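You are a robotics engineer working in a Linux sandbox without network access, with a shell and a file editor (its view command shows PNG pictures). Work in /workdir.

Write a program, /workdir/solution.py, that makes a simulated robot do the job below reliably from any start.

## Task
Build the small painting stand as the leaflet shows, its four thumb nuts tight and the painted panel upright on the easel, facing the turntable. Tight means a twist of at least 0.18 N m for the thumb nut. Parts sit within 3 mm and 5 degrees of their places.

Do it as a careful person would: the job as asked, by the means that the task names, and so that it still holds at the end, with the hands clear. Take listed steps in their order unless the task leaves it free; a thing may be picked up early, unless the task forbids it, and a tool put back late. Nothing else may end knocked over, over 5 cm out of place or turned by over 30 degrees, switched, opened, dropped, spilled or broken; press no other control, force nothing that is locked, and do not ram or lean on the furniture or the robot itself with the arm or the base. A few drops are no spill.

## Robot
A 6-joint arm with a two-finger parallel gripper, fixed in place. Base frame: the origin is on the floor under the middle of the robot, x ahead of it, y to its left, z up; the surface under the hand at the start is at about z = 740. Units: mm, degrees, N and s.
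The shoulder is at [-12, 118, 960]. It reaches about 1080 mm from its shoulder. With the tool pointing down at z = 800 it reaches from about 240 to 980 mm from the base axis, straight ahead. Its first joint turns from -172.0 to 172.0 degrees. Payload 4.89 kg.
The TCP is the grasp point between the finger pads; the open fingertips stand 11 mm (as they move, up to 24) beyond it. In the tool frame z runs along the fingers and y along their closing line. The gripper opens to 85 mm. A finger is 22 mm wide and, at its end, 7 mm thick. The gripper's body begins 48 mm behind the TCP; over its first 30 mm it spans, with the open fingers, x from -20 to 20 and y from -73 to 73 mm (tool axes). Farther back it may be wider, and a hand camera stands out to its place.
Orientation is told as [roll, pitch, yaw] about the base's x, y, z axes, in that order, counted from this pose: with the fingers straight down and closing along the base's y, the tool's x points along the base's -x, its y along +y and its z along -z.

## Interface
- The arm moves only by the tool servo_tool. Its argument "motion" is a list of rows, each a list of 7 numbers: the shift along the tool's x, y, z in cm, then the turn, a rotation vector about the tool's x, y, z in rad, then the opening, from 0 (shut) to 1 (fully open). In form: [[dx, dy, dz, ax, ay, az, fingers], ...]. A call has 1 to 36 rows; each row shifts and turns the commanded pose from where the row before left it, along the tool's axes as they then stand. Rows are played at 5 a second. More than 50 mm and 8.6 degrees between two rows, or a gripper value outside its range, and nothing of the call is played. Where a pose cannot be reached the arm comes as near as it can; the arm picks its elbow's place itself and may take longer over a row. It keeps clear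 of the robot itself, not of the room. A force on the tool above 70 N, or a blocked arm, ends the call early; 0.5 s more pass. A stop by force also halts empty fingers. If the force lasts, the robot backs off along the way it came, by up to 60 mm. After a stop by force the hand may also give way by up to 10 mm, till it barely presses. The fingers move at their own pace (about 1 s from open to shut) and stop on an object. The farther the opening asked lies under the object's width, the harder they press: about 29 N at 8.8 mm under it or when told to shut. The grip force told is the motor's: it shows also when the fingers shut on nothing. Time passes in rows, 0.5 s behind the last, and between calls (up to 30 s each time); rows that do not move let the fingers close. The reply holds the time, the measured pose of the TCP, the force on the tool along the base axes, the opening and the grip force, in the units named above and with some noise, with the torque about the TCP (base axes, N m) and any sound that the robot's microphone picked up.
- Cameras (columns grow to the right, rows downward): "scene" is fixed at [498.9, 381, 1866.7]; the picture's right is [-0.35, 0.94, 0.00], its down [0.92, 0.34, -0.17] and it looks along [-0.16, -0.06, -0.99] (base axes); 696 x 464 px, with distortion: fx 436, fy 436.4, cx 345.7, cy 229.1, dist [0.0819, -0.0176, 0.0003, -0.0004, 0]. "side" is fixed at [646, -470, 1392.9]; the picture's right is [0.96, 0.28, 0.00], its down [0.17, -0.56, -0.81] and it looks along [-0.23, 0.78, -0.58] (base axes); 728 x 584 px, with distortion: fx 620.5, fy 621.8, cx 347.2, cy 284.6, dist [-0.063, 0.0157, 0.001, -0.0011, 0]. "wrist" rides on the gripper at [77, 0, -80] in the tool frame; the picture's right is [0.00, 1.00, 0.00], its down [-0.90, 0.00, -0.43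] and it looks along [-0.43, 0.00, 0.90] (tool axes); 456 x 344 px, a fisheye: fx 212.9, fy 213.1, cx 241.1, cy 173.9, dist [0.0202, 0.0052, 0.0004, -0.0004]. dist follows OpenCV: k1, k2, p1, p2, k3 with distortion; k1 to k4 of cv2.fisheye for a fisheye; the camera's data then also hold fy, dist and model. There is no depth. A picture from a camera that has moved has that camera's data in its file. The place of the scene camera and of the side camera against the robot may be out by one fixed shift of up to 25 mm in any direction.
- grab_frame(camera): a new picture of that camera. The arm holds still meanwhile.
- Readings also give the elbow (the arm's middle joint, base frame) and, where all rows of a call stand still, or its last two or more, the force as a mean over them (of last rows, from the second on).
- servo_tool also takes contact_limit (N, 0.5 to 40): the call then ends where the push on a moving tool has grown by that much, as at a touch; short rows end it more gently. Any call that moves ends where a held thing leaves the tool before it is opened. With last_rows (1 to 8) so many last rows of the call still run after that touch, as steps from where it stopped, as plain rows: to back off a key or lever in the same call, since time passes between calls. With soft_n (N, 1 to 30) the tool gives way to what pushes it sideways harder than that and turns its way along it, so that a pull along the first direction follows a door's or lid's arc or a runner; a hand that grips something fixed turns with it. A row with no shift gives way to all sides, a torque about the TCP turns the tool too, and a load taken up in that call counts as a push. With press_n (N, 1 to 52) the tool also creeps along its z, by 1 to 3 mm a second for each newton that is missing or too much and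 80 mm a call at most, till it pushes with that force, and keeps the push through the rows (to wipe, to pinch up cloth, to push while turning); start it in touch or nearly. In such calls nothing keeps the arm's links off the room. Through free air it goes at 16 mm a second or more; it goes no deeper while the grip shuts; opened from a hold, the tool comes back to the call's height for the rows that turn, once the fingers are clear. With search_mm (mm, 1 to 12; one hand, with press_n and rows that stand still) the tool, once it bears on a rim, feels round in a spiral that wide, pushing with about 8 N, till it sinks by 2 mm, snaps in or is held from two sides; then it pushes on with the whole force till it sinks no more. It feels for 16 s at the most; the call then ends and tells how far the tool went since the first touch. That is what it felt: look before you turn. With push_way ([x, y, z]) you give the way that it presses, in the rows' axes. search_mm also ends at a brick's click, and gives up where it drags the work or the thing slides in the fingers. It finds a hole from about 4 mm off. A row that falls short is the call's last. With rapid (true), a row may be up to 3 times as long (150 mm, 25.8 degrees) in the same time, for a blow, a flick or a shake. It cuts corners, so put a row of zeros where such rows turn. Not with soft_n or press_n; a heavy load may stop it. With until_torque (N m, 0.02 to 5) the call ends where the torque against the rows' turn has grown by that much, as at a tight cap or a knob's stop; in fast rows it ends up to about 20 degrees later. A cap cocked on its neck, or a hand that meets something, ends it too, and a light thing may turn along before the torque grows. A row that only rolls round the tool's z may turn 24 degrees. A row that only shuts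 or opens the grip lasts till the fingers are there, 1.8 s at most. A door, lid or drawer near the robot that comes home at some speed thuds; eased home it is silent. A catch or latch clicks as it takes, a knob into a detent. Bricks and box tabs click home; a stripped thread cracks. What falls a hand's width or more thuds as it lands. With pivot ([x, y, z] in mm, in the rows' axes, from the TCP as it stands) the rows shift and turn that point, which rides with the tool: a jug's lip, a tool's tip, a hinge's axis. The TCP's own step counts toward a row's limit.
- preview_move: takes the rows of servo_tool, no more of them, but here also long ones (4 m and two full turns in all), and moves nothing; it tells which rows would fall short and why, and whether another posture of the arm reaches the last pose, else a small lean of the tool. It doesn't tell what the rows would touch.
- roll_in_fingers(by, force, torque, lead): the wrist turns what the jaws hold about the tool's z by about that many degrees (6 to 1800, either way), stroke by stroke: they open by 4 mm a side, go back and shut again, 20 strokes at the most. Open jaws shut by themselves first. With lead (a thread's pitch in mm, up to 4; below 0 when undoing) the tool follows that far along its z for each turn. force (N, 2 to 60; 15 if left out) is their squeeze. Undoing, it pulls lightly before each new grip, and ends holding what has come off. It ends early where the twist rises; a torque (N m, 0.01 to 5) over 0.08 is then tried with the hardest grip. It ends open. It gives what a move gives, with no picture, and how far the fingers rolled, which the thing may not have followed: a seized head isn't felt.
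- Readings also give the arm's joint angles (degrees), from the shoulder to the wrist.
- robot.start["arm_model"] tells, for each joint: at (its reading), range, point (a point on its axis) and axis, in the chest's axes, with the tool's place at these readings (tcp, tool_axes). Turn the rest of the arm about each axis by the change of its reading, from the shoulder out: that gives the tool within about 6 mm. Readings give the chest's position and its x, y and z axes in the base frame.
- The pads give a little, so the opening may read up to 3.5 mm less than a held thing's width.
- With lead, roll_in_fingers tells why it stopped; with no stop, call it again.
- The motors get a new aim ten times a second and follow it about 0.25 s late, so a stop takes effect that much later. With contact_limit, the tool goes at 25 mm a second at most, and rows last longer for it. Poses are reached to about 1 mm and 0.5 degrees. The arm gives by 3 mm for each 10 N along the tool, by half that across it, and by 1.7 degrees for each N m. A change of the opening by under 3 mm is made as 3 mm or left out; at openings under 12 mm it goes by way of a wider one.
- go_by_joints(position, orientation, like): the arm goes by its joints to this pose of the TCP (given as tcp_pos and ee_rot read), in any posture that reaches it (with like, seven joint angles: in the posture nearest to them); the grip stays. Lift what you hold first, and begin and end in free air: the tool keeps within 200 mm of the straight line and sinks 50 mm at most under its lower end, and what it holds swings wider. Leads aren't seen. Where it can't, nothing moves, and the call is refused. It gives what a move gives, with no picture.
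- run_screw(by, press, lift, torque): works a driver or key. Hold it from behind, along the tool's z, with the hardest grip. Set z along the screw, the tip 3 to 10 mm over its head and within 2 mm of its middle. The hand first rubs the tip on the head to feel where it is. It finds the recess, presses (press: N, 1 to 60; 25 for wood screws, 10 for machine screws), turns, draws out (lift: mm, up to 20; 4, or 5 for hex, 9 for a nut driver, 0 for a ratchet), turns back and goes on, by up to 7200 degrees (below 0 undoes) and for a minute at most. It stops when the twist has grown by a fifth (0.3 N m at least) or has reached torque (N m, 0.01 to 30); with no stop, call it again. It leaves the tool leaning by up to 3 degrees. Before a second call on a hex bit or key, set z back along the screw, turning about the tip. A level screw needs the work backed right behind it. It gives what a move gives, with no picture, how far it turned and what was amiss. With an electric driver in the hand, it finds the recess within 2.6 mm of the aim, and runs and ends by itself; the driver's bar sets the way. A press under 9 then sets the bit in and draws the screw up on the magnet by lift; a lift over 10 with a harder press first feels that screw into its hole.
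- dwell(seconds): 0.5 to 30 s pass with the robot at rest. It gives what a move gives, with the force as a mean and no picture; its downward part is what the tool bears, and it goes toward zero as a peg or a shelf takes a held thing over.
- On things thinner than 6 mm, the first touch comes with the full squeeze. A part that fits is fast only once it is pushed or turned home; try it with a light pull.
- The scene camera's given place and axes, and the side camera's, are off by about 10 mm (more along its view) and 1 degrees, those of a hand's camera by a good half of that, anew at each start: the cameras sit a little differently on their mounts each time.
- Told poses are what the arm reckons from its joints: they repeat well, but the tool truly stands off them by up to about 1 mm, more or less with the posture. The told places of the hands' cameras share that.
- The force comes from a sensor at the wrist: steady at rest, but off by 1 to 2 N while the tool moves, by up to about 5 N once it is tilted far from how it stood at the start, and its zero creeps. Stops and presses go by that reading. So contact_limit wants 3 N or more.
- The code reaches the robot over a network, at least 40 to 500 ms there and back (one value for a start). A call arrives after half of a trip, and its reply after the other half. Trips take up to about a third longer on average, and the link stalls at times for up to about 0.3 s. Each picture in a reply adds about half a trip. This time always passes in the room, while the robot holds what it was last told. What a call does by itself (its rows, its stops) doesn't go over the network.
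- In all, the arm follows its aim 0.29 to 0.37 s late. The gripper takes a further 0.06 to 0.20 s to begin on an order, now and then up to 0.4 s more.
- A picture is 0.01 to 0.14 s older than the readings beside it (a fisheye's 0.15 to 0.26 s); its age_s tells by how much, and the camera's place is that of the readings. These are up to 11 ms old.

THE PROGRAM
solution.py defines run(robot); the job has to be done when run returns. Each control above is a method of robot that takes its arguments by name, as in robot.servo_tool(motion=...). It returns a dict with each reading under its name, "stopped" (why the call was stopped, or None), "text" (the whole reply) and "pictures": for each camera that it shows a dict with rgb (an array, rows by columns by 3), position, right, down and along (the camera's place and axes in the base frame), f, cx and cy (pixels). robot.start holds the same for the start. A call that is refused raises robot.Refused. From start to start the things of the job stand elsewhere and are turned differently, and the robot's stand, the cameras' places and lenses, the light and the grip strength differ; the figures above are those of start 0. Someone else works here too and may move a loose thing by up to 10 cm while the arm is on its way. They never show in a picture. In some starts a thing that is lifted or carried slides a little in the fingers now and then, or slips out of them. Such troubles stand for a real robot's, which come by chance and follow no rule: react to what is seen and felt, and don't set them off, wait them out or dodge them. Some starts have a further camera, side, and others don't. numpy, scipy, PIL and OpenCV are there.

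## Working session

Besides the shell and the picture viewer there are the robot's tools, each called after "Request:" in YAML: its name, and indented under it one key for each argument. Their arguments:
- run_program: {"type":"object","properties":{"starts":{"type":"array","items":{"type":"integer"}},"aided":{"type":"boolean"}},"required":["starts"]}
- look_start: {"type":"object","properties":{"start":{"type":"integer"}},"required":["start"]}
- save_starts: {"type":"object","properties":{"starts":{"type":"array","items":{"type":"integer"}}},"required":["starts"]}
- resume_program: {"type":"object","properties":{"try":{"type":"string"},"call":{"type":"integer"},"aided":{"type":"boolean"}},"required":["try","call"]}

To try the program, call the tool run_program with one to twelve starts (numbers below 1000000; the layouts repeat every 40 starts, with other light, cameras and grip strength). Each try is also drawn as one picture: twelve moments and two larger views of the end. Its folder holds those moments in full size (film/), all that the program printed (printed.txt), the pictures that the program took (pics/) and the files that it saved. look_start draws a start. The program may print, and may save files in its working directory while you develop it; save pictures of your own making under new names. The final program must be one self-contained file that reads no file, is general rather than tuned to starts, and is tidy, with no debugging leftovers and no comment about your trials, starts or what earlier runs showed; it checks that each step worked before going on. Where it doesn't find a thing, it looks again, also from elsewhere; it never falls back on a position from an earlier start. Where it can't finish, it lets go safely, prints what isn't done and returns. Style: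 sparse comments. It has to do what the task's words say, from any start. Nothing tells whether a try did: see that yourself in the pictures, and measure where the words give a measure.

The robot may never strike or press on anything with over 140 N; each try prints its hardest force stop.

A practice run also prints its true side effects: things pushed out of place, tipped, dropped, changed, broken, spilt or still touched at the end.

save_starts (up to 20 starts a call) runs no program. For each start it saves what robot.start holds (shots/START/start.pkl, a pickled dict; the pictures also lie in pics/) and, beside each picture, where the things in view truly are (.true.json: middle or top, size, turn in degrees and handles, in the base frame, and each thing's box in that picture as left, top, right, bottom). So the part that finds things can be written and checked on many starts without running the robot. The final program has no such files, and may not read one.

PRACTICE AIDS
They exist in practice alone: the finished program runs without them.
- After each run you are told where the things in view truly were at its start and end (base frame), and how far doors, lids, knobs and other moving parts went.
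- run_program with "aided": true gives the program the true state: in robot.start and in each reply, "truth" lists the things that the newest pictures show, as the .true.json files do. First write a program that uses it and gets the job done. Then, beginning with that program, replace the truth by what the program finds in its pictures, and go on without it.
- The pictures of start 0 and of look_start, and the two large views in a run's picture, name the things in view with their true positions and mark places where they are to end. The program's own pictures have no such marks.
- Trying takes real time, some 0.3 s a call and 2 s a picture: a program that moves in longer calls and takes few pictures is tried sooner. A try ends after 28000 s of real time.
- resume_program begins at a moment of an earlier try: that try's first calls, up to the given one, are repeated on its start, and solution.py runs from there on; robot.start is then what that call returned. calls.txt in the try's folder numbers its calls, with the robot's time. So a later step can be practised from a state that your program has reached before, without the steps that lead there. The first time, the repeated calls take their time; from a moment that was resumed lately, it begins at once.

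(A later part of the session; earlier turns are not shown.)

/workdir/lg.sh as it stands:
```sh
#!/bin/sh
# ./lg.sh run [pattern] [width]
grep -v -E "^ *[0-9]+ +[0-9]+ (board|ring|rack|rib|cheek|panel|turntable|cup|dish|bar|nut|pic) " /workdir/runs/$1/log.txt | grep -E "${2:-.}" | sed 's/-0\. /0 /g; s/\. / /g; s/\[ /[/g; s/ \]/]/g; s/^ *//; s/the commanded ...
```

Request:
run_program:
  starts: [0,1,3,8,15,22,27,7]

```text
start 0: the program ran to its end; ended at 2084 s after 797 calls; force stops 0; side effects: none; picture: runs/023_start0/film.png
truly, at the start (base frame, mm): steel base plate middle [374.0, 311.0, 772.0], turned 123.0 degrees; truss rib middle [499.0, 173.0, 768.0], turned -36.0 degrees; truss rib middle [532.0, 150.0, 768.0], turned -36.0 degrees; deck plate middle [272.0, 532.0, 758.0], turned -46.0 degrees; ring arm middle [750.0, 117.0, 757.0], turned -45.0 degrees; easel cheek middle [568.0, 131.0, 812.0], turned -36.0 degrees; easel cheek middle [600.0, 108.0, 812.0], turned -36.0 degrees; cross bar middle [579.0, 497.0, 751.0], turned -28.0 degrees; cross bar middle [639.0, 264.0, 762.0], turned -36.0 degrees; small turntable middle [114.0, 464.0, 750.0], turned 26.0 degrees; rinse cup middle [163.0, 612.0, 778.0], turned 38.0 degrees; palette dish middle [255.0, 809.0, 749.0], turned 57.0 degrees; painted panel middle [665.0, 301.0, 834.0], turned -36.0 degrees; thumb nut middle [0.0, 492.0, 748.0], turned 96.0 degrees; thumb nut middle [148.0, 341.0, 748.0], turned -49.0 degrees; thumb nut middle [433.0, 520.0, 748.0], turned -143.0 degrees
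truly, at the end (base frame, mm): steel base plate middle [373.0, 308.0, 772.0], turned 124.0 degrees; truss rib middle [334.0, 366.0, 761.0], turned -57.0 degrees; truss rib middle [412.0, 249.0, 761.0], turned -56.0 degrees; deck plate middle [373.0, 307.0, 781.0], turned 124.0 degrees; ring arm middle [317.0, 391.0, 787.0], turned 124.0 degrees; easel cheek middle [348.0, 233.0, 839.0], turned 124.0 degrees; easel cheek middle [295.0, 313.0, 839.0], turned 123.0 degrees; cross bar middle [579.0, 497.0, 751.0], turned -28.0 degrees; cross bar middle [639.0, 264.0, 762.0], turned -36.0 degrees; small turntable middle [114.0, 464.0, 750.0], turned 26.0 degrees; rinse cup middle [163.0, 612.0, 778.0], turned 38.0 degrees; palette dish middle [255.0, 809.0, 749.0], turned 57.0 degrees; painted panel middle [664.0, 299.0, 834.0], turned -36.0 degrees; thumb nut middle [337.0, 200.0, 793.0], turned 37.0 degrees; thumb nut middle [409.0, 416.0, 798.0], turned -90.0 degrees; thumb nut middle [259.0, 316.0, 798.0], turned -169.0 degrees
trouble 10 it is not to be found

start 1: the program ran to its end; ended at 1528 s after 722 calls; force stops 0; side effects: none; picture: runs/023_start1/film.png
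truly, at the start (base frame, mm): steel base plate middle [348.0, 407.0, 772.0], turned 132.0 degrees; truss rib middle [448.0, 267.0, 768.0], turned -45.0 degrees; truss rib middle [476.0, 238.0, 768.0], turned -45.0 degrees; deck plate middle [233.0, 607.0, 758.0], turned -53.0 degrees; ring arm middle [627.0, 117.0, 757.0], turned -47.0 degrees; easel cheek middle [508.0, 214.0, 812.0], turned -45.0 degrees; easel cheek middle [537.0, 186.0, 812.0], turned -45.0 degrees; cross bar middle [602.0, 509.0, 751.0], turned 169.0 degrees; cross bar middle [506.0, 463.0, 751.0], turned 140.0 degrees; small turntable middle [133.0, 460.0, 750.0], turned -94.0 degrees; rinse cup middle [223.0, 907.0, 766.0], turned -149.0 degrees; palette dish middle [322.0, 792.0, 749.0], turned -114.0 degrees; painted panel middle [632.0, 366.0, 834.0], turned -45.0 degrees; thumb nut middle [78.0, 817.0, 753.0], turned 45.0 degrees; thumb nut middle [149.0, 776.0, 760.0], turned 95.0 degrees; thumb nut middle [75.0, 498.0, 748.0], turned 47.0 degrees
truly, at the end (base frame, mm): steel base plate middle [348.0, 406.0, 772.0], turned 132.0 degrees; truss rib middle [301.0, 458.0, 761.0], turned -48.0 degrees; truss rib middle [394.0, 354.0, 761.0], turned -48.0 degrees; deck plate middle [347.0, 406.0, 781.0], turned 132.0 degrees; ring arm middle [281.0, 481.0, 787.0], turned 132.0 degrees; easel cheek middle [269.0, 400.0, 839.0], turned 132.0 degrees; easel cheek middle [333.0, 329.0, 839.0], turned 132.0 degrees; cross bar middle [279.0, 345.0, 824.0], turned -48.0 degrees; cross bar middle [293.0, 358.0, 896.0], turned -48.0 degrees; small turntable middle [133.0, 460.0, 750.0], turned -94.0 degrees; rinse cup middle [301.0, 519.0, 790.0], turned 177.0 degrees; palette dish middle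 [322.0, 792.0, 749.0], turned -114.0 degrees; painted panel middle [632.0, 366.0, 834.0], turned -45.0 degrees; thumb nut middle [461.0, 414.0, 793.0], turned 176.0 degrees; thumb nut middle [234.0, 399.0, 798.0], turned 47.0 degrees; thumb nut middle [327.0, 294.0, 793.0], turned -5.0 degrees
trouble 14 there is no clear way

start 3: the program ran to its end; ended at 1599 s after 692 calls; force stops 0; side effects: none; picture: runs/023_start3/film.png
truly, at the start (base frame, mm): steel base plate middle [348.0, 415.0, 772.0], turned -65.0 degrees; truss rib middle [389.0, 233.0, 768.0], turned -48.0 degrees; truss rib middle [415.0, 203.0, 768.0], turned -48.0 degrees; deck plate middle [195.0, 585.0, 758.0], turned -45.0 degrees; ring arm middle [600.0, 99.0, 757.0], turned -37.0 degrees; easel cheek middle [447.0, 178.0, 812.0], turned -48.0 degrees; easel cheek middle [473.0, 148.0, 812.0], turned -48.0 degrees; cross bar middle [598.0, 442.0, 751.0], turned 158.0 degrees; cross bar middle [544.0, 292.0, 762.0], turned -48.0 degrees; small turntable middle [277.0, 744.0, 750.0], turned -74.0 degrees; rinse cup middle [348.0, 693.0, 766.0], turned -126.0 degrees; palette dish middle [269.0, 871.0, 757.0], turned -18.0 degrees; painted panel middle [578.0, 323.0, 834.0], turned -48.0 degrees; thumb nut middle [52.0, 515.0, 748.0], turned -13.0 degrees; thumb nut middle [102.0, 742.0, 760.0], turned 143.0 degrees; thumb nut middle [192.0, 332.0, 748.0], turned 178.0 degrees
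truly, at the end (base frame, mm): steel base plate middle [347.0, 414.0, 772.0], turned -65.0 degrees; truss rib middle [377.0, 351.0, 761.0], turned -65.0 degrees; truss rib middle [317.0, 477.0, 761.0], turned -65.0 degrees; deck plate middle [347.0, 415.0, 781.0], turned -65.0 degrees; ring arm middle [390.0, 323.0, 788.0], turned -65.0 degrees; easel cheek middle [424.0, 398.0, 839.0], turned -65.0 degrees; easel cheek middle [383.0, 485.0, 839.0], turned -65.0 degrees; cross bar middle [430.0, 453.0, 824.0], turned -65.0 degrees; cross bar middle [413.0, 446.0, 896.0], turned 115.0 degrees; small turntable middle [277.0, 744.0, 750.0], turned -74.0 degrees; rinse cup middle [360.0, 292.0, 791.0], turned -146.0 degrees; palette dish middle [269.0, 871.0, 757.0], turned -18.0 degrees; painted panel middle [577.0, 321.0, 834.0], turned -48.0 degrees; thumb nut middle [458.0, 389.0, 799.0], turned 44.0 degrees; thumb nut middle [399.0, 516.0, 793.0], turned 149.0 degrees; thumb nut middle [236.0, 440.0, 793.0], turned -166.0 degrees
trouble 14 there is no clear way

start 8: the program ran to its end; ended at 253 s after 93 calls; force stops 0; side effects: stand cheek0 on the floor; picture: runs/023_start8/film.png
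truly, at the start (base frame, mm): steel base plate middle [342.0, 418.0, 772.0], turned 175.0 degrees; truss rib middle [371.0, 178.0, 768.0], turned -45.0 degrees; truss rib middle [399.0, 150.0, 768.0], turned -45.0 degrees; deck plate middle [153.0, 571.0, 758.0], turned -50.0 degrees; ring arm middle [630.0, 134.0, 757.0], turned -43.0 degrees; easel cheek middle [431.0, 126.0, 812.0], turned -45.0 degrees; easel cheek middle [459.0, 97.0, 812.0], turned -45.0 degrees; cross bar middle [319.0, 178.0, 743.0], turned -134.0 degrees; cross bar middle [551.0, 450.0, 751.0], turned 121.0 degrees; small turntable middle [18.0, 651.0, 754.0], turned -45.0 degrees; rinse cup middle [250.0, 710.0, 766.0], turned 127.0 degrees; palette dish middle [81.0, 795.0, 752.0], turned 81.0 degrees; painted panel middle [555.0, 277.0, 834.0], turned -45.0 degrees; thumb nut middle [120.0, 323.0, 748.0], turned -70.0 degrees; thumb nut middle [-47.0, 684.0, 748.0], turned 91.0 degrees; thumb nut middle [17.0, 420.0, 748.0], turned -155.0 degrees
truly, at the end (base frame, mm): steel base plate middle [342.0, 418.0, 772.0], turned 175.0 degrees; truss rib middle [272.0, 424.0, 761.0], turned -5.0 degrees; truss rib middle [406.0, 145.0, 761.0], turned 136.0 degrees; deck plate middle [153.0, 571.0, 758.0], turned -50.0 degrees; ring arm middle [630.0, 134.0, 757.0], turned -43.0 degrees; easel cheek middle [539.0, 41.0, 3.0], turned 108.0 degrees; easel cheek middle [459.0, 97.0, 812.0], turned -45.0 degrees; cross bar middle [319.0, 178.0, 743.0], turned -134.0 degrees; cross bar middle [551.0, 450.0, 751.0], turned 121.0 degrees; small turntable middle [18.0, 651.0, 754.0], turned -45.0 degrees; rinse cup middle [250.0, 710.0, 766.0], turned 127.0 degrees; palette dish middle [81.0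, 795.0, 752.0], turned 81.0 degrees; painted panel middle [555.0, 277.0, 834.0], turned -45.0 degrees; thumb nut middle [120.0, 323.0, 748.0], turned -70.0 degrees; thumb nut middle [-47.0, 684.0, 748.0], turned 91.0 degrees; thumb nut middle [17.0, 420.0, 748.0], turned -155.0 degrees
trouble 1 there is no room to grip the rib

start 15: the program ran to its end; ended at 1546 s after 744 calls; force stops 0; side effects: none; picture: runs/023_start15/film.png
truly, at the start (base frame, mm): steel base plate middle [595.0, 41.0, 772.0], turned -163.0 degrees; truss rib middle [385.0, -133.0, 768.0], turned -90.0 degrees; truss rib middle [386.0, -173.0, 768.0], turned -90.0 degrees; deck plate middle [496.0, 298.0, 758.0], turned -88.0 degrees; ring arm middle [504.0, -346.0, 757.0], turned -86.0 degrees; easel cheek middle [392.0, -213.0, 812.0], turned -90.0 degrees; easel cheek middle [392.0, -253.0, 812.0], turned -90.0 degrees; cross bar middle [380.0, -71.0, 751.0], turned 31.0 degrees; cross bar middle [658.0, -276.0, 751.0], turned 102.0 degrees; small turntable middle [457.0, 461.0, 754.0], turned -94.0 degrees; rinse cup middle [626.0, 450.0, 778.0], turned -97.0 degrees; palette dish middle [699.0, 277.0, 749.0], turned -120.0 degrees; painted panel middle [586.0, -192.0, 834.0], turned -90.0 degrees; thumb nut middle [356.0, 171.0, 748.0], turned -139.0 degrees; thumb nut middle [644.0, 359.0, 748.0], turned 105.0 degrees; thumb nut middle [286.0, 479.0, 753.0], turned 93.0 degrees
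truly, at the end (base frame, mm): steel base plate middle [591.0, 42.0, 772.0], turned -164.0 degrees; truss rib middle [524.0, 23.0, 761.0], turned -164.0 degrees; truss rib middle [659.0, 61.0, 761.0], turned 16.0 degrees; deck plate middle [592.0, 42.0, 781.0], turned -164.0 degrees; ring arm middle [495.0, 14.0, 787.0], turned -164.0 degrees; easel cheek middle [392.0, -213.0, 812.0], turned -90.0 degrees; easel cheek middle [392.0, -253.0, 812.0], turned -90.0 degrees; cross bar middle [380.0, -71.0, 751.0], turned 31.0 degrees; cross bar middle [658.0, -276.0, 751.0], turned 102.0 degrees; small turntable middle [457.0, 461.0, 754.0], turned -94.0 degrees; rinse cup middle [626.0, 450.0, 778.0], turned -97.0 degrees; palette dish middle [699.0, 277.0, 749.0], turned -120.0 degrees; painted panel middle [586.0, -192.0, 834.0], turned -90.0 degrees; thumb nut middle [634.0, 148.0, 793.0], turned -163.0 degrees; thumb nut middle [683.0, -25.0, 793.0], turned 60.0 degrees; thumb nut middle [499.0, 110.0, 798.0], turned -48.0 degrees
trouble 8 the nuts keep giving way

start 22: the program ran to its end; ended at 1338 s after 618 calls; force stops 0; side effects: none; picture: runs/023_start22/film.png
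truly, at the start (base frame, mm): steel base plate middle [731.0, 80.0, 772.0], turned -92.0 degrees; truss rib middle [657.0, -138.0, 768.0], turned -89.0 degrees; truss rib middle [658.0, -178.0, 768.0], turned -89.0 degrees; deck plate middle [753.0, 284.0, 758.0], turned -89.0 degrees; ring arm middle [751.0, -357.0, 757.0], turned -92.0 degrees; easel cheek middle [664.0, -218.0, 812.0], turned -89.0 degrees; easel cheek middle [665.0, -258.0, 812.0], turned -89.0 degrees; cross bar middle [931.0, -132.0, 751.0], turned 99.0 degrees; cross bar middle [823.0, -43.0, 751.0], turned 174.0 degrees; small turntable middle [558.0, 195.0, 750.0], turned -127.0 degrees; rinse cup middle [952.0, 426.0, 764.0], turned 89.0 degrees; palette dish middle [949.0, 236.0, 749.0], turned 147.0 degrees; painted panel middle [859.0, -196.0, 834.0], turned -89.0 degrees; thumb nut middle [554.0, 329.0, 748.0], turned -142.0 degrees; thumb nut middle [910.0, 331.0, 748.0], turned -127.0 degrees; thumb nut middle [716.0, 507.0, 748.0], turned 106.0 degrees
truly, at the end (base frame, mm): steel base plate middle [731.0, 80.0, 772.0], turned -92.0 degrees; truss rib middle [729.0, 11.0, 761.0], turned -92.0 degrees; truss rib middle [733.0, 151.0, 761.0], turned -92.0 degrees; deck plate middle [731.0, 81.0, 781.0], turned -92.0 degrees; ring arm middle [728.0, -20.0, 787.0], turned -91.0 degrees; easel cheek middle [663.0, -218.0, 812.0], turned -89.0 degrees; easel cheek middle [664.0, -258.0, 812.0], turned -89.0 degrees; cross bar middle [931.0, -132.0, 751.0], turned 99.0 degrees; cross bar middle [772.0, -197.0, 762.0], turned 91.0 degrees; small turntable middle [558.0, 195.0, 750.0], turned -127.0 degrees; rinse cup middle [952.0, 426.0, 764.0], turned 89.0 degrees; palette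 dish middle [949.0, 236.0, 749.0], turned 147.0 degrees; painted panel middle [855.0, -196.0, 834.0], turned -89.0 degrees; thumb nut middle [639.0, 13.0, 798.0], turned 156.0 degrees; thumb nut middle [819.0, 8.0, 798.0], turned -172.0 degrees; thumb nut middle [823.0, 148.0, 793.0], turned 12.0 degrees
trouble 8 the nuts keep giving way

start 27: the program ran to its end; ended at 1678 s after 753 calls; force stops 0; side effects: none; picture: runs/023_start27/film.png
truly, at the start (base frame, mm): steel base plate middle [427.0, 461.0, 772.0], turned 129.0 degrees; truss rib middle [439.0, 242.0, 768.0], turned -45.0 degrees; truss rib middle [468.0, 214.0, 768.0], turned -45.0 degrees; deck plate middle [225.0, 631.0, 758.0], turned -45.0 degrees; ring arm middle [743.0, 243.0, 757.0], turned -51.0 degrees; easel cheek middle [500.0, 189.0, 812.0], turned -45.0 degrees; easel cheek middle [528.0, 161.0, 812.0], turned -45.0 degrees; cross bar middle [563.0, 280.0, 762.0], turned -45.0 degrees; cross bar middle [614.0, 496.0, 751.0], turned -46.0 degrees; small turntable middle [85.0, 749.0, 754.0], turned -46.0 degrees; rinse cup middle [354.0, 585.0, 766.0], turned -135.0 degrees; palette dish middle [294.0, 826.0, 749.0], turned 35.0 degrees; painted panel middle [624.0, 341.0, 834.0], turned -45.0 degrees; thumb nut middle [-9.0, 611.0, 748.0], turned 29.0 degrees; thumb nut middle [94.0, 523.0, 748.0], turned 153.0 degrees; thumb nut middle [363.0, 728.0, 748.0], turned -59.0 degrees
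truly, at the end (base frame, mm): steel base plate middle [426.0, 461.0, 772.0], turned 129.0 degrees; truss rib middle [383.0, 516.0, 761.0], turned -51.0 degrees; truss rib middle [470.0, 406.0, 761.0], turned -51.0 degrees; deck plate middle [426.0, 461.0, 781.0], turned 129.0 degrees; ring arm middle [363.0, 539.0, 787.0], turned 129.0 degrees; easel cheek middle [408.0, 385.0, 839.0], turned 128.0 degrees; easel cheek middle [348.0, 460.0, 839.0], turned 128.0 degrees; cross bar middle [356.0, 405.0, 824.0], turned 129.0 degrees; cross bar middle [370.0, 416.0, 896.0], turned 129.0 degrees; small turntable middle [85.0, 749.0, 754.0], turned -46.0 degrees; rinse cup middle [385.0, 576.0, 790.0], turned -141.0 degrees; palette dish middle [294.0, 826.0, 749.0], turned 35.0 degrees; painted panel middle [623.0, 339.0, 834.0], turned -45.0 degrees; thumb nut middle [400.0, 350.0, 793.0], turned 7.0 degrees; thumb nut middle [312.0, 459.0, 798.0], turned 103.0 degrees; thumb nut middle [540.0, 462.0, 793.0], turned -96.0 degrees
trouble 14 there is no clear way

start 7: the program ran to its end; ended at 2086 s after 774 calls; force stops 0; side effects: none; picture: runs/023_start7/film.png
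truly, at the start (base frame, mm): steel base plate middle [583.0, 30.0, 772.0], turned -90.0 degrees; truss rib middle [454.0, -169.0, 768.0], turned -90.0 degrees; truss rib middle [455.0, -209.0, 768.0], turned -90.0 degrees; deck plate middle [543.0, 237.0, 758.0], turned -87.0 degrees; ring arm middle [568.0, -403.0, 757.0], turned -94.0 degrees; easel cheek middle [461.0, -249.0, 812.0], turned -90.0 degrees; easel cheek middle [461.0, -289.0, 812.0], turned -90.0 degrees; cross bar middle [747.0, -255.0, 751.0], turned 170.0 degrees; cross bar middle [495.0, -110.0, 751.0], turned 145.0 degrees; small turntable middle [528.0, 404.0, 754.0], turned -91.0 degrees; rinse cup middle [735.0, 334.0, 766.0], turned 120.0 degrees; palette dish middle [667.0, 415.0, 761.0], turned -165.0 degrees; painted panel middle [655.0, -229.0, 834.0], turned -90.0 degrees; thumb nut middle [439.0, 367.0, 760.0], turned 177.0 degrees; thumb nut middle [376.0, 259.0, 748.0], turned 1.0 degrees; thumb nut middle [352.0, 431.0, 748.0], turned 107.0 degrees
truly, at the end (base frame, mm): steel base plate middle [583.0, 30.0, 772.0], turned -90.0 degrees; truss rib middle [582.0, -40.0, 761.0], turned -90.0 degrees; truss rib middle [582.0, 100.0, 761.0], turned -90.0 degrees; deck plate middle [583.0, 30.0, 781.0], turned -90.0 degrees; ring arm middle [583.0, -71.0, 787.0], turned -90.0 degrees; easel cheek middle [645.0, 78.0, 839.0], turned -90.0 degrees; easel cheek middle [644.0, -18.0, 839.0], turned -90.0 degrees; cross bar middle [656.0, 30.0, 896.0], turned 90.0 degrees; cross bar middle [673.0, 30.0, 824.0], turned -90.0 degrees; small turntable middle [528.0, 404.0, 754.0], turned -91.0 degrees; rinse cup middle [735.0, 334.0, 766.0], turned 120.0 degrees; palette dish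 middle [667.0, 415.0, 761.0], turned -165.0 degrees; painted panel middle [652.0, -228.0, 834.0], turned -90.0 degrees; thumb nut middle [673.0, -40.0, 798.0], turned 97.0 degrees; thumb nut middle [493.0, -40.0, 798.0], turned -61.0 degrees; thumb nut middle [672.0, 100.0, 793.0], turned 90.0 degrees
trouble 12 the stand is not to be seen
```

```bash
cd /workdir; for s in 1 15 22; do echo == $s; ./lg.sh 023_start$s "." 140 | sed -n '/STEP 8/,/STEP 9/p' | grep -v -E "^[0-9]+ +[0-9]+ turned" | awk '{$1="";$2="";print}' | tr '\n' ';' | cut -c1-2300; echo; done
```

```text
== 1
  STEP 8 t;  turn 83.20 [-0.3 0 0.9] [-0.8 -0.6 -0.1] 25.90;  TROUBLE Trouble('a nut jams on its thread');  turn 52.50 [-0.5 -0.7 2] [-0.1 -0.5 0.1] 25.90;  TROUBLE Trouble('a nut jams on its thread');  turn 61.30 [-0.6 0.2 1] [-0.3 -0.7 -0.5] 25.90;  turn 68.70 [-0.5 0.2 1.1] [-0.3 -0.7 -0.5] 25.30;  turn 49.70 [-0.9 0.5 1.9] [-0.7 -1.4 -0.2] 25.60;  turn 72.00 [-1.4 -0.1 2.4] [0.2 -1.1 -0.2] 25.60;  turn 34.80 [-0.7 0.3 1.2] [-1.2 0.1 -0.8] 25.90;  turn 28.00 [-1.9 -0.6 2.3] [0.9 0 -1.6] 25.30;  turn 55.90 [-1.3 -0.5 2.3] [-0.9 0.6 -1.4] 25.30;  turn 24.10 [-0.3 -0.1 1] [0.4 -0.2 -1.1] 25.30;  turn 4.40 [-0.7 1 1.3] [-0.3 -1.5 -1.5] 25.60;  turn 2.30 [-1 0.6 1.2] [1 -0.2 -2.1] 25.30;  turn 0.90 [-0.5 -0.2 1.3] [-0.4 -0.1 -1.6] 25.60;  turn 1.10 [-1.2 0.7 1.4] [-0.9 -1.6 -1.9] 25.30;  CK 9 cpu 105.22;  STEP 9 cheek;

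== 15
  STEP 8 t;  turn 227.20 [-0.7 -0.2 0.2] [0 0.3 -0.2] 25.20;  TROUBLE Trouble('a nut jams on its thread');  turn 74.90 [-0.6 0.5 0.1] [-0.6 -0.8 -0.5] 25.60;  turn 45.60 [0.2 0.5 -0.3] [-0.8 -0.4 -0.5] 25.90;  turn 60.70 [-0.7 0.3 0.1] [-0.7 -0.6 -0.8] 25.60;  turn 77.20 [0.6 0.5 -0.4] [0.4 -0.2 -0.9] 25.60;  turn 51.60 [0.2 0.1 0.2] [0.5 0.6 -2.1] 25.20;  turn 41.70 [-1.1 0.1 -0.1] [0.2 -1.5 -0.7] 25.60;  turn 45.30 [-0.3 0.4 0] [-0.5 -0.2 -1.3] 25.60;  turn 13.10 [-0.5 0.1 -0.4] [-0.6 0.3 -0.7] 25.60;  turn 22.10 [-1 -0.2 -0.4] [0.2 -1 -2.5] 25.20;  turn 8.10 [-0.1 -0.2 -0.4] [0.1 -0.4 -2.2] 25.20;  turn 11.40 [-1.2 0.5 -0.4] [0.1 -1.7 -1.7] 25.20;  turn 9.30 [-0.5 -0.1 0] [0.6 -0.7 -1.9] 25.20;  turn 23.10 [-0.5 0 -0.4] [-0.5 -0.5 -1.8] 25.20;  turn 9.90 [-0.8 -0.4 0.6] [0.2 -1.1 -1.9] 25.20;  turn 10.30 [-0.5 0.3 0.1] [-0.2 -0.9 -2.4] 25.20;  turn 9.70 [-0.7 0 -0.2] [-0.5 -0.7 -2.1] 25.20;  turn 24.00 [-1.5 1 -0.2] [-0.3 -0.9 -2.3] 25.20;  turn 10.10 [-1.9 -0.2 1.2] [0.7 0 -1.7] 25.20;  turn 10.70 [-1 0.3 0] [-0.5 -1.7 -2.1] 25.20;  turn 10.70 [-0.3 -0.2 -0.5] [-0.3 -0.2 -2.4] 25.20;  turn 27.80 [-1.3 0.8 0.2] [-1 -1.3 -1.8] 25.20;  turn 10.20 [0.2 0.6 0] [-0.5 -0.2 -2] 25.20;  turn 10.40 [0 0.2 -0.4] [-0.2 -0.9 -2.1] 25.20;  turn 10.80 [-0.7 0.1 0.5] [-0.5 -0.6 -2.2] 25.20;  GIVE UP the nuts keep giving way;

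== 22
  STEP 8 t;  turn 60.00 [-0.3 -1.5 1.4] [1.1 0.6 -0.4] 25.90;  turn 71.00 [0.4 -1.8 1.1] [2.5 -0.5 -0.7] 25.90;  turn 64.10 [-1.8 -1.5 1.3] [1.6 -1.4 -0.5] 25.90;  turn 69.30 [-0.3 -0.9 0.8] [1.4 -0.6 -0.5] 25.90;  turn 63.90 [0 -0.6 0.6] [1.1 0.1 -1.7] 25.20;  turn 14.70 [-0.3 -1 1.1] [1.2 -0.5 -1.1] 25.20;  turn 68.40 [-0.2 -0.7 1.1] [0.9 0 -1.7] 25.20;  turn 19.60 [-0.2 -1.3 1] [0.9 -0.4 -1.1] 25.60;  turn 7.40 [0.2 -1.8 1.4] [1.7 0.5 -1.7] 25.20;  turn 13.60 [0.6 -0.7 0.7] [1 0.4 -2] 25.20;  turn 8.00 [-0.2 -0.9 0.6] [1.1 -0.6 -1.7] 25.20;  turn 14.50 [-0.4 -1.6 1.1] [1.3 -0.6 -1.3] 25.20;  turn 7.50 [-0.2 -1.5 1.1] [0.8 0.1 -1.6] 25.20;  turn 16.70 [-0.3 -1.1 1.6] [1.8 -0.6 -1.4] 25.20;  turn 7.90 [0 -1.4 1.5] [1.5 0.6 -1.2] 25.20;  turn 15.10 [-0.1 -2 1.4] [1.4 0.2 -1.1] 25.20;  turn 8.00 [0.2 -2 1.5] [1.6 0.7 -1.5] 25.20;  turn 16.70 [-0.4 -1.2 1.6] [1.5 -0.7 -1.6] 25.20;  turn 8.10 [0.6 -0.8 1.5] [1.2 0.7 -1.6] 25.20;  turn 15.40 [-0.1 -1.4 1.5] [1 0 -1.4] 25.20;  turn 8.30 [-0.9 -1.6 2.1] [1.5 0.1 -2.1] 25.20;  turn 17.50 [0.2 -1.3 1] [2 0.2 -1.7] 25.20;  turn 7.90 [-0.2 -0.9 1.5] [1.4 -0.3 -1.9] 25.20;  turn 15.00 [-0.5 -1.1 1.3] [0.9 0.1 -1.9] 25.20;  GIVE UP the nuts keep giving way;
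```

```bash
cd /workdir && for s in 0 3 7 27; do echo == $s; ./lg.sh 023_start$s "turned" 140 | awk '{printf "%s:%s%s(%s) ",$4,$5,substr($6,1,1),$7}'; echo; done; ./lg.sh 023_start8 "." 250 | sed -n '/STEP 1/,$p' | head -20
```

```text
== 0
0.07:2087.50F(0.20) 0.07:2087.70F(0.20) 0.07:2088.40F(0.20) 0.07:2087.90F(0.20) 0.07:66.20T(0.02) 0.07:126.50T(-0.15) 0.07:61.60T(0.03) 0.07:88.00T(-0.04) 0.26:31.80T(-0.07) 0.26:21.60T(-0.21) 0.26:40.30T(-0.08) 0.26:27.80T(-0.12) 0.26:2.80T(-0.08) 0.26:16.80T(-0.26) 0.26:1.40T(-0.09) 0.26:3.50T(-0.13) 0.26:1.80T(-0.08) 0.26:1.30T(-0.26) 0.26:1.40T(-0.09) 0.26:1.40T(-0.13) 
== 3
0.07:218.70T(5.39) 0.07:1817.10T(0.34) 0.07:2088.20F(0.20) 0.07:2036.70T(0.34) 0.07:2087.70F(0.20) 0.07:1.40T(0.34) 0.07:31.30T(0.11) 0.07:1.00T(0.34) 0.07:25.90T(0.13) 0.26:17.50T(0.29) 0.26:28.30T(0.03) 0.26:14.20T(0.30) 0.26:17.50T(0.08) 0.26:1.10T(0.29) 0.26:3.70T(0.02) 0.26:8.30T(0.28) 0.26:9.50T(0.05) 
== 7
0.07:2087.80F(0.20) 0.07:1622.90T(1.49) 0.07:2087.90F(0.20) 0.07:2088.20F(0.20) 0.07:57.00T(0.04) 0.07:535.00T(0.01) 0.07:67.50T(0.01) 0.07:74.90T(-0.01) 0.26:41.70T(-0.07) 0.26:20.60T(-0.05) 0.26:37.00T(-0.09) 0.26:18.20T(-0.06) 0.26:10.70T(-0.10) 0.26:7.80T(-0.07) 0.26:2.10T(-0.10) 0.26:2.20T(-0.07) 
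== 27
0.07:2087.80F(0.20) 0.07:884.60T(3.54) 0.07:1203.50F(0.20) 0.07:1871.30T(0.80) 0.07:2087.80F(0.20) 0.07:53.20T(0.05) 0.07:66.70T(0.01) 0.07:279.90T(0.02) 0.07:70.50T(0.00) 0.26:46.70T(-0.08) 0.26:17.50T(-0.03) 0.26:39.90T(-0.09) 0.26:18.10T(-0.05) 0.26:2.40T(-0.08) 0.26:4.70T(-0.05) 0.26:1.00T(-0.09) 0.26:1.40T(-0.05) 
57   157 STEP 1 rib
63   172 inspect rib <[398.9 149.9 757 0 0 -45.2] d[0 0 0 0 0 -0.1] e0.88 c0.89 s0.88 n144>
66   182 pick <[398.7 150.2 757 0 0 134.7] d[-0.3 0.3 0 0 0 -0.1] e0.04 c0.00 s0.02 n92> 2.42 [0 45 34.2 180 0 90]
66   182 TROUBLE Trouble('it is no longer where it was')
67   184 SOUND heard: thud, thud
68   187 SOUND heard: thud
73   199 inspect rib <[398.1 150.7 760.3 10.4 -90 129.8] d[0 0 0.1 0 0 0] e0.98 c0.88 s0.91 n198>
73   199 TROUBLE Trouble('there is no room to grip the rib')
79   217 inspect rib <[397.8 150.9 760.4 21.2 -90 119] d[0 0 0 0 0 0.] e0.96 c0.62 s0.77 n198>
79   217 TROUBLE Trouble('there is no room to grip the rib')
85   232 inspect rib <[397.9 150.9 760.3 70.8 -90 69.3] d[0 0 0 0 0 0.1] e0.97 c0.76 s0.84 n198>
85   232 TROUBLE Trouble('there is no room to grip the rib')
91   246 inspect rib <[397.9 151 760.5 54.5 -90 85.7] d[0 0 0 0 0 0.] e0.96 c0.84 s0.88 n198>
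91   246 TROUBLE Trouble('there is no room to grip the rib')
93   252 GIVE UP there is no room to grip the rib
```

```bash
cd /workdir && for s in 0 1 3 7 15 22 27; do echo -n "$s: "; ./lg.sh 023_start$s " grip " 140 | awk '{printf "%s/%s ",$4,$5}'; echo; done; sed -n '57,70p' runs/023_start8/calls.txt | cut -c1-200; grep -E "^ *(6[0-9]) .* pic " runs/023_start8/log.txt; grep -E "^ *[0-9]+ +[0-9]+ (board|ring|rack|rib|cheek|panel|turntable|cup|dish|bar|nut) " runs/023_start8/log.txt | cut -c1-140
```

```text
0: 6.10/28.20 6.10/27.90 24.00/28.30 30.70/28.80 30.70/29.00 25.60/28.20 25.60/28.80 25.60/28.40 25.60/28.90 6.10/27.80 6.10/28.40 6.10/27.60 
1: 6.10/35.60 6.10/35.00 24.00/36.90 30.70/36.40 25.60/36.40 25.90/36.30 25.90/36.30 25.90/36.70 25.90/36.80 6.10/36.50 6.10/35.70 6.10/35.40 6.10/35.80 49.90/36.00 
3: 6.10/31.70 6.10/31.60 24.10/32.50 31.00/33.10 25.20/32.20 25.60/32.80 25.60/33.20 25.90/32.10 6.10/31.90 6.10/31.80 6.10/31.90 Trouble('there/is 6.10/32.10 6.10/30.90 49.70/31.80 
7: 6.00/40.40 6.00/39.70 23.90/42.00 30.70/42.00 25.20/41.90 26.00/42.20 26.00/41.50 26.00/41.60 6.00/40.40 6.00/41.00 6.00/40.40 6.00/40.00 6.00/40.40 6.00/40.40 6.00/40.30 6.00/40.40 6.00/40.10 
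15: 6.00/20.50 6.00/20.60 24.00/21.80 24.00/21.80 30.80/21.40 30.80/21.90 17.60/21.70 Trouble('the/grip 30.80/21.90 25.60/21.90 25.60/21.70 25.20/21.80 25.90/22.10 25.20/21.40 25.20/22.10 
22: 5.90/21.60 5.90/21.40 23.90/23.10 5.90/21.80 30.80/22.90 25.60/23.20 25.60/23.60 25.60/22.20 25.20/22.20 25.20/22.80 25.20/23.20 
27: 6.00/40.50 6.00/40.30 23.90/41.30 49.70/40.80 30.80/41.60 25.30/41.80 25.30/41.60 25.30/41.80 25.30/41.60 26.00/41.80 6.00/40.10 6.00/40.00 6.00/40.50 6.00/40.90 49.70/41.00 
57 156.7 s dwell
58 159.9 s go_by_joints
59 163.2 s servo_tool
60 165.4 s servo_tool
61 165.6 s grab_frame
62 171.8 s servo_tool
63 172.2 s grab_frame
64 176.2 s servo_tool
65 181.8 s servo_tool
66 182.1 s grab_frame
67 183.7 s servo_tool
68 187.2 s servo_tool
69 191.0 s servo_tool
70 192.8 s servo_tool
 61   165 pic [ 371.9 102.9 878.7 -179.9 16.5 -119.9]
 63   172 pic [ 444.8 122.4 879.3 -179.9 16.6 -30. ]
 66   182 pic [ 366.3 117.6 852. 179.8 -0.1 -135. ]
 28    52 board <[ 28.7 660.7 752.2 0. -0. -45.1] d[-2.5 0.4 -0. -0. -0. -0.1] e0.53 c0.55 s1.25 n682>
 28    52 ring <[607.8 154.6 759.8 0. 0. -43.4] d[-0.8 1. -0.4 0. -0. 1.6] e0.83 c0.76 s1.62 n1372>
 28    52 rack <[464.7 186.7 758. -0. -0. -45.1] d[ 1.6 -1.6 -0.2 -0. -0. -0.1] e0.78 c0.25 s1.05 n1434>
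 28    52 rib <[370.5 177.5 757.3 -0.1 0.1 -45.3] d[ 0.6 0.5 -0.8 0. 0.2 -0.2] e0.93 c0.73 s0.83 n337>
 28    52 rib <[398.8 149.1 757.3 0.1 -0.2 -45.2] d[ 0.6 0.5 -0.7 -0.1 -0.2 -0. ] e0.88 c0.79 s0.84 n337>
 28    52 cheek <[431.2 124.9 757.4 0.1 -0.2 -45.4] d[ 0.4 0.4 -0.6 -0.1 -0.2 -0.3] e0.75 c0.48 s0.61 n632>
 28    52 cheek <[459.4 96.6 757.4 0. -0.1 -45.5] d[ 0.5 0.4 -0.6 -0. -0.1 -0.4] e0.77 c0.59 s0.68 n608>
 28    52 panel <[558. 279.7 744.4 2.8 0.1 -45.3] d[ 3.8 3.8 -0.7 2.1 -1.9 -0.2] e0.80 c0.48 s0.64 n691>
 28    52 turntable <[ 18.8 649.4 743.7 -2.6 -0.4 -0.2] d[ 3.1 12.6 -8.5 -2.6 -0.4 -0.2] e1.00 c0.79 s0.78 n333>
 28    52 cup <[250.7 709.5 738.3 -0.1 -0.7 -0. ] d[-0.2 -0.2 -1.9 -0.1 -0.7 -0. ] e0.76 c0.54 s0.65 n536>
 28    52 dish <[ 82.6 794.2 740.1 -5.1 -5.3 -0.2] d[-1.4 2.8 -0.2 -5.1 -5.2 -0.4] e0.80 c0.31 s0.48 n349>
 28    52 bar <[551.6 450.7 740.7 2.6 0.1 -58.7] d[ 0.5 0.7 0.5 1.4 -2.2 -0.7] e0.97 c0.82 s0.90 n468>
 28    52 bar <[ 327.1 169.6 742.3 89.4 0.1 -133.7] d[-1.4 -2.5 -0.8 0.5 0.3 -0.1] e0.91 c0.58 s0.73 n456>
 28    52 nut <[120.2 322.7 739.9 -0.1 -1.2 0. ] d[-0.6 0.4 -0.3 -0.1 -1.2 0. ] e0.99 c0.65 s0.82 n413>
 28    52 nut <[ 17.7 419.8 739.6 0.1 -1.6 -0. ] d[-0.7 -0. -0.6 0.1 -1.6 -0. ] e0.98 c0.64 s0.81 n396>
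 28    52 nut <[-141. 572.2 739.1 -0.9 -0.1 -0. ] d[-1.7 0. -1.1 -0.9 -0.1 -0. ] e0.92 c0.53 s0.73 n394>
 28    52 nut <[-46.4 684.3 739.1 1.3 0.1 0.1] d[ 0.5 -0.6 -1.1 1.3 0.1 0.1] e0.95 c0.44 s0.69 n446>
```

```bash
cd /workdir && cat > tmp/pics.py <<'E'
import sys,glob,cv2,numpy as np
run=sys.argv[1]; want=[int(a) for a in sys.argv[2:]]
calls=[int(l.split()[0]) for l in open(f'/workdir/runs/{run}/calls.txt') if 'grab_frame' in l]
fs=sorted(f for f in glob.glob(f'/workdir/runs/{run}/pics/*_wrist.png') if '000_' not in f)
m=dict(zip(calls,fs)); ims=[]
for c in want:
    c=min(m,key=lambda k:abs(k-c)); im=cv2.imread(m[c]); cv2.putText(im,str(c),(4,16),0,.6,(0,255,255),2); ims.append(im)
cols=min(3,len(ims)) if len(ims)!=4 else 2
while len(ims)%cols: ims.append(ims[0]*0)
cv2.imwrite('/workdir/tmp/a.png',np.vstack([np.hstack(ims[i:i+cols]) for i in range(0,len(ims),cols)]))
E
python3 tmp/pics.py 023_start8 56 61 63 66 71 73
```

```text
(no output)
```

View /workdir/tmp/a.png

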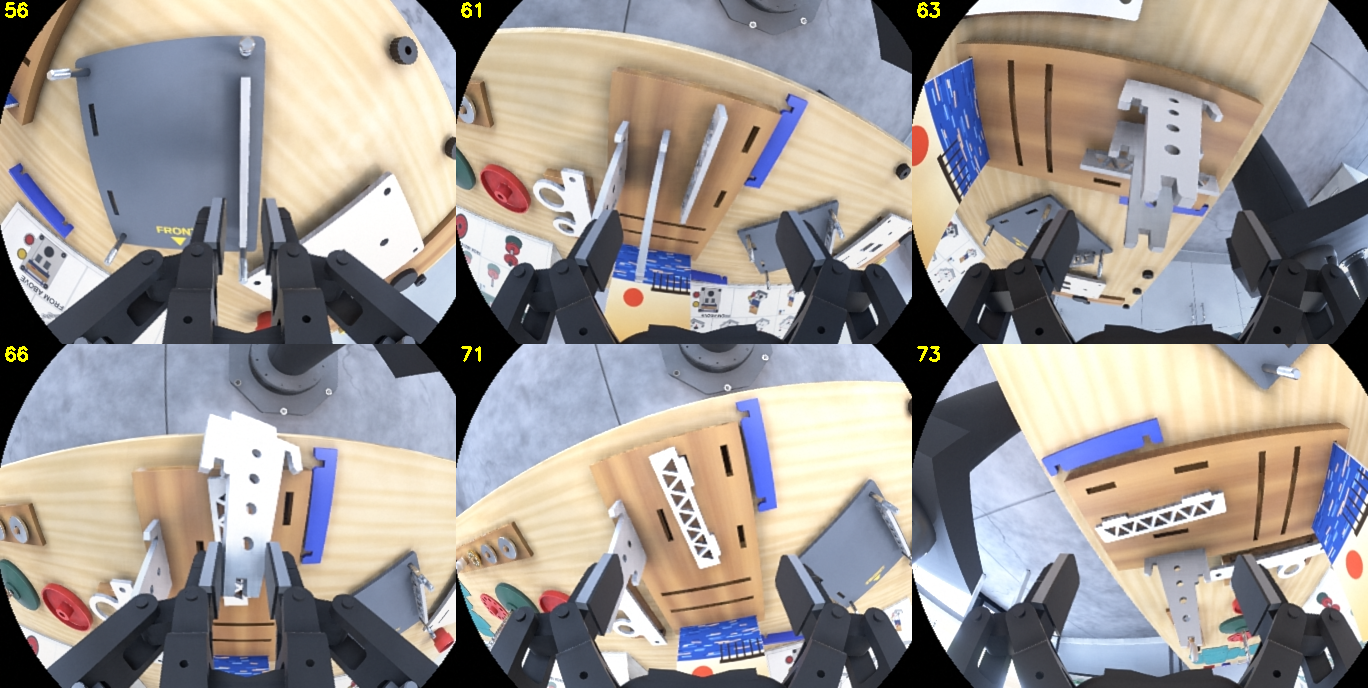

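```bash
cd /workdir && ./lg.sh 023_start0 "." 215 | sed -n '/STEP 9/,$p' | head -48
```

```text
538  1323 STEP 9 cheek
544  1340 inspect cheek <[600.6 108.8 757.5 0.2 0 -36.1] d[0 0 0 0 0 0.] e0.79 c0.54 s0.67 n307>
547  1348 pick <[601.1 108.8 757.6 0.2 -0.1 -35.8] d[0.4 0 0.1 0 0 0.3] e0.93 c0.78 s0.85 n147> 0.39 [0 9 118.2 180 0 90]
552  1357 grip 6.10 27.80 [0.4 -0.6 1.7] [0.4 -0.4 -0.2 0 -0.1 -0.3]
556  1367 hold <[294.6 314.5 811.8 0.2 -0.1 123.5] d[-0.4 0.3 0 -0.1 0 -0.1] e0.23 c0.01 s0.12 n103> <[291.7 314 810.8 0.3 -0.6 124.4] d[2.1 0.4 1 -0.5 0 -1] e0.59 c0.03 s0.31 n117>
556  1367 hold again <[291.7 314 810.8 0.3 -0.6 124.4] d[2.1 0.4 1 -0.5 0 -1] e0.59 c0.03 s0.31 n117>
556  1367 stand deck <[372.1 307.5 785.3 0 0 123.7] d[-1.3 -0.7 0.3 0 0 0.1] e0.94 c0.90 s0.92 n250>
557  1370 entry False 15.68 [0.3 0.5 15.7 0 0.1 0.2] [-0.3 -0.2 1.5]
558  1372 down True 13.28 [1.1 1.5 13.3 0.1 -0.1 0.2] [-1.2 0.2 1.8] [0 0.1 0]
559  1375 search : [-0.7, -0.4, -10.9] stopped in row 10:sank;  2.48 [0.6 1.7 2.5 0.2 0.1 0.1] [-0.8 -1 2.9]
560  1393 search : [-1.0, -0.2, -0.6] 1.68 [0.8 1.7 1.7 -0.4 0.2 0.3] [2.9 -0.1 7.9]
563  1396 stand deck <[372.8 307.7 784.8 0 0 123.6] d[0.1 -0.1 -0.3 0 0 -0.1] e0.93 c0.86 s0.90 n267>
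563  1396 check <[293.9 312.2 785.4 0.2 0.5 123.1] d[-0.7 -0.7 0.4 -0.5 -0.1 -0.5] e0.71 c0.05 s0.38 n186> [0.8 1.7 1.9 -0.4 0.2 0.4]
564  1398 CK 10 cpu 95.85
564  1398 STEP 10 cheek
570  1412 inspect cheek <[568.6 132 758.1 0.1 0.1 -35.9] d[0 0 0 0 0 0.] e0.81 c0.71 s0.76 n364>
573  1422 pick <[568.8 132 758.2 0 0.1 -35.9] d[0.2 0 0 0 0 0] e0.73 c0.58 s0.66 n175> 0.36 [0 9 118.2 180 0 90]
578  1432 grip 6.10 28.40 [0.1 -0.2 1.8] [0 -0.8 -0.1 0 -0.1 -0.1]
582  1441 hold <[346.6 232.6 812.4 0 0 123.7] d[1.4 -0.1 0 0.1 0.1 0] e0.58 c0.01 s0.29 n117> <[346.7 232.5 810.7 0.1 0.1 123.7] d[1.1 0.1 1.7 0.2 0.3 0] e0.60 c0.01 s0.30 n138>
582  1441 hold again <[347.2 232.9 808 0 0 123.7] d[0.7 0 0.4 0.1 0.1 0] e0.64 c0.00 s0.32 n122>
582  1441 stand deck <[372.8 307.2 785.4 0 0 123.5] d[0 -0.6 0.5 0 0 -0.2] e0.85 c0.69 s0.77 n210>
583  1444 entry False 16.05 [-0.2 0.7 16 0.1 0 0.2] [0.1 -0.7 1.1]
584  1447 down True 6.15 [0 -0.2 6.2 -0.1 -0.1 0.2] [0 0.3 1.8] [0 -0.1 0]
585  1465 search : [0.3, -1.7, -0.7] 5.45 [-1.2 0.6 5.5 -0.3 -0.3 -0.1] [-0.3 0.3 4.8]
586  1482 search : [-1.4, 1.0, -0.4] 5.05 [-0.7 1.6 5 0 0.2 0.2] [-0.5 -1.7 9]
592  1495 stand deck <[373.3 307.6 784.6 0 0 123.6] d[0.6 0.1 -0.6 0 0 0.1] e0.73 c0.59 s0.66 n826>
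594  1501 hold <[348.2 233.4 812 0 0 123.4] d[-0.3 -0.1 0 0 0 0] e0.57 c0.00 s0.29 n104> <[347.9 233 810 -0.7 0.1 123.5] d[1.4 0 2.2 0.2 -0.7 -0.1] e0.63 c0.01 s0.32 n137>
594  1501 hold again <[347.9 233 810 -0.7 0.1 123.5] d[1.4 0 2.2 0.2 -0.7 -0.1] e0.63 c0.01 s0.32 n137>
594  1501 stand deck <[372.8 307.3 785.4 0 0 123.4] d[-0.5 -0.4 0.8 0 0 -0.2] e0.90 c0.73 s0.82 n209>
595  1504 entry False 15.87 [0.1 0.7 15.9 0.1 0 0.1] [0.5 -0.2 0.9]
596  1507 down True 5.77 [-0.3 1 5.7 0.2 0 0.1] [-0.7 -0.2 1.5] [-0.1 0 0]
597  1525 search : [-1.6, -0.2, -0.6] 4.87 [-0.3 0.8 5 -0.7 0.3 0.6] [0.8 -0.6 10.4]
598  1542 search : [-1.6, 0.0, -0.1] 4.47 [0.6 3 4.5 -0.3 0.3 0] [3.4 -0.9 7.3]
604  1555 stand deck <[373.2 307.7 784.5 0 0 123.6] d[0.1 0.3 -0.5 0 0 -1.4] e0.73 c0.60 s0.67 n826>
606  1562 hold <[347.5 233 811.5 -0.1 0 123.6] d[0.9 0.1 0 0.1 0 0.1] e0.62 c0.00 s0.31 n137> <[348.9 233.8 810 -1 0 123.7] d[1.1 0 1.7 0.1 -0.9 0] e0.67 c0.00 s0.34 n136>
606  1562 hold again <[352 235.7 803.9 -2.7 0.1 123.8] d[0 0 0.1 0.2 3.4 -0.1] e0.69 c0.00 s0.35 n136>
606  1562 stand deck <[372.7 307.1 785.2 0 0 123.5] d[-0.5 -0.6 0.7 0 0 -0.1] e0.88 c0.72 s0.80 n212>
607  1564 entry False 16.29 [0.2 0 16.3 0 0 0.2] [-0.5 0 2.6]
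608  1566 down True 16.29 [0.2 -0.1 16.3 -0.1 0 0.2] [-0.4 -0.1 2] [0 -0.1 0.1]
609  1584 search : [-2.7, -4.4, -1.9] 14.29 [-1.9 3 14.4 -0.8 -0.1 -0.2] [1.3 1.8 7.1]
610  1601 search : [4.1, -2.8, -0.9] 13.49 [-5.1 1.2 13.6 -0.8 -0.8 -0.2] [-0.2 3.9 5.1]
616  1613 stand deck <[373.4 307.5 784.7 0 0 123.6] d[0.4 0.1 -0.2 0 0 -1.4] e0.74 c0.61 s0.68 n823>
616  1613 TROUBLE Trouble('it does not go in')
619  1625 hold <[569.1 132.1 786.7 0 -0.1 -35.7] d[-0.5 0.1 0 0 0 0.1] e0.49 c0.39 s0.44 n116> <[566 127.8 787.6 -2.4 -0.3 -35.8] d[-1.6 -0.1 -0.5 -0.2 -2.4 0.2] e0.62 c0.46 s0.54 n111>
619  1625 hold again <[563.1 123.9 783.7 -5.7 -0.2 -35.7] d[-0.6 0 0.2 -0.1 0.3 0.1] e0.72 c0.50 s0.61 n128>
620  1627 entry False 18.09 [0.3 0.6 18.1 0.1 -0.2 0.4] [-0.1 0.1 0.6]
621  1631 down True 0.09 [0.4 0 0.1 -0.4 -0.2 0.3] [0.3 -0.5 1.1] [0 0 0.1]
629  1645 inspect cheek <[568.8 131.4 758 0 -0.1 -35.6] d[0 0 0 0 0 0.] e0.87 c0.77 s0.82 n368>
```

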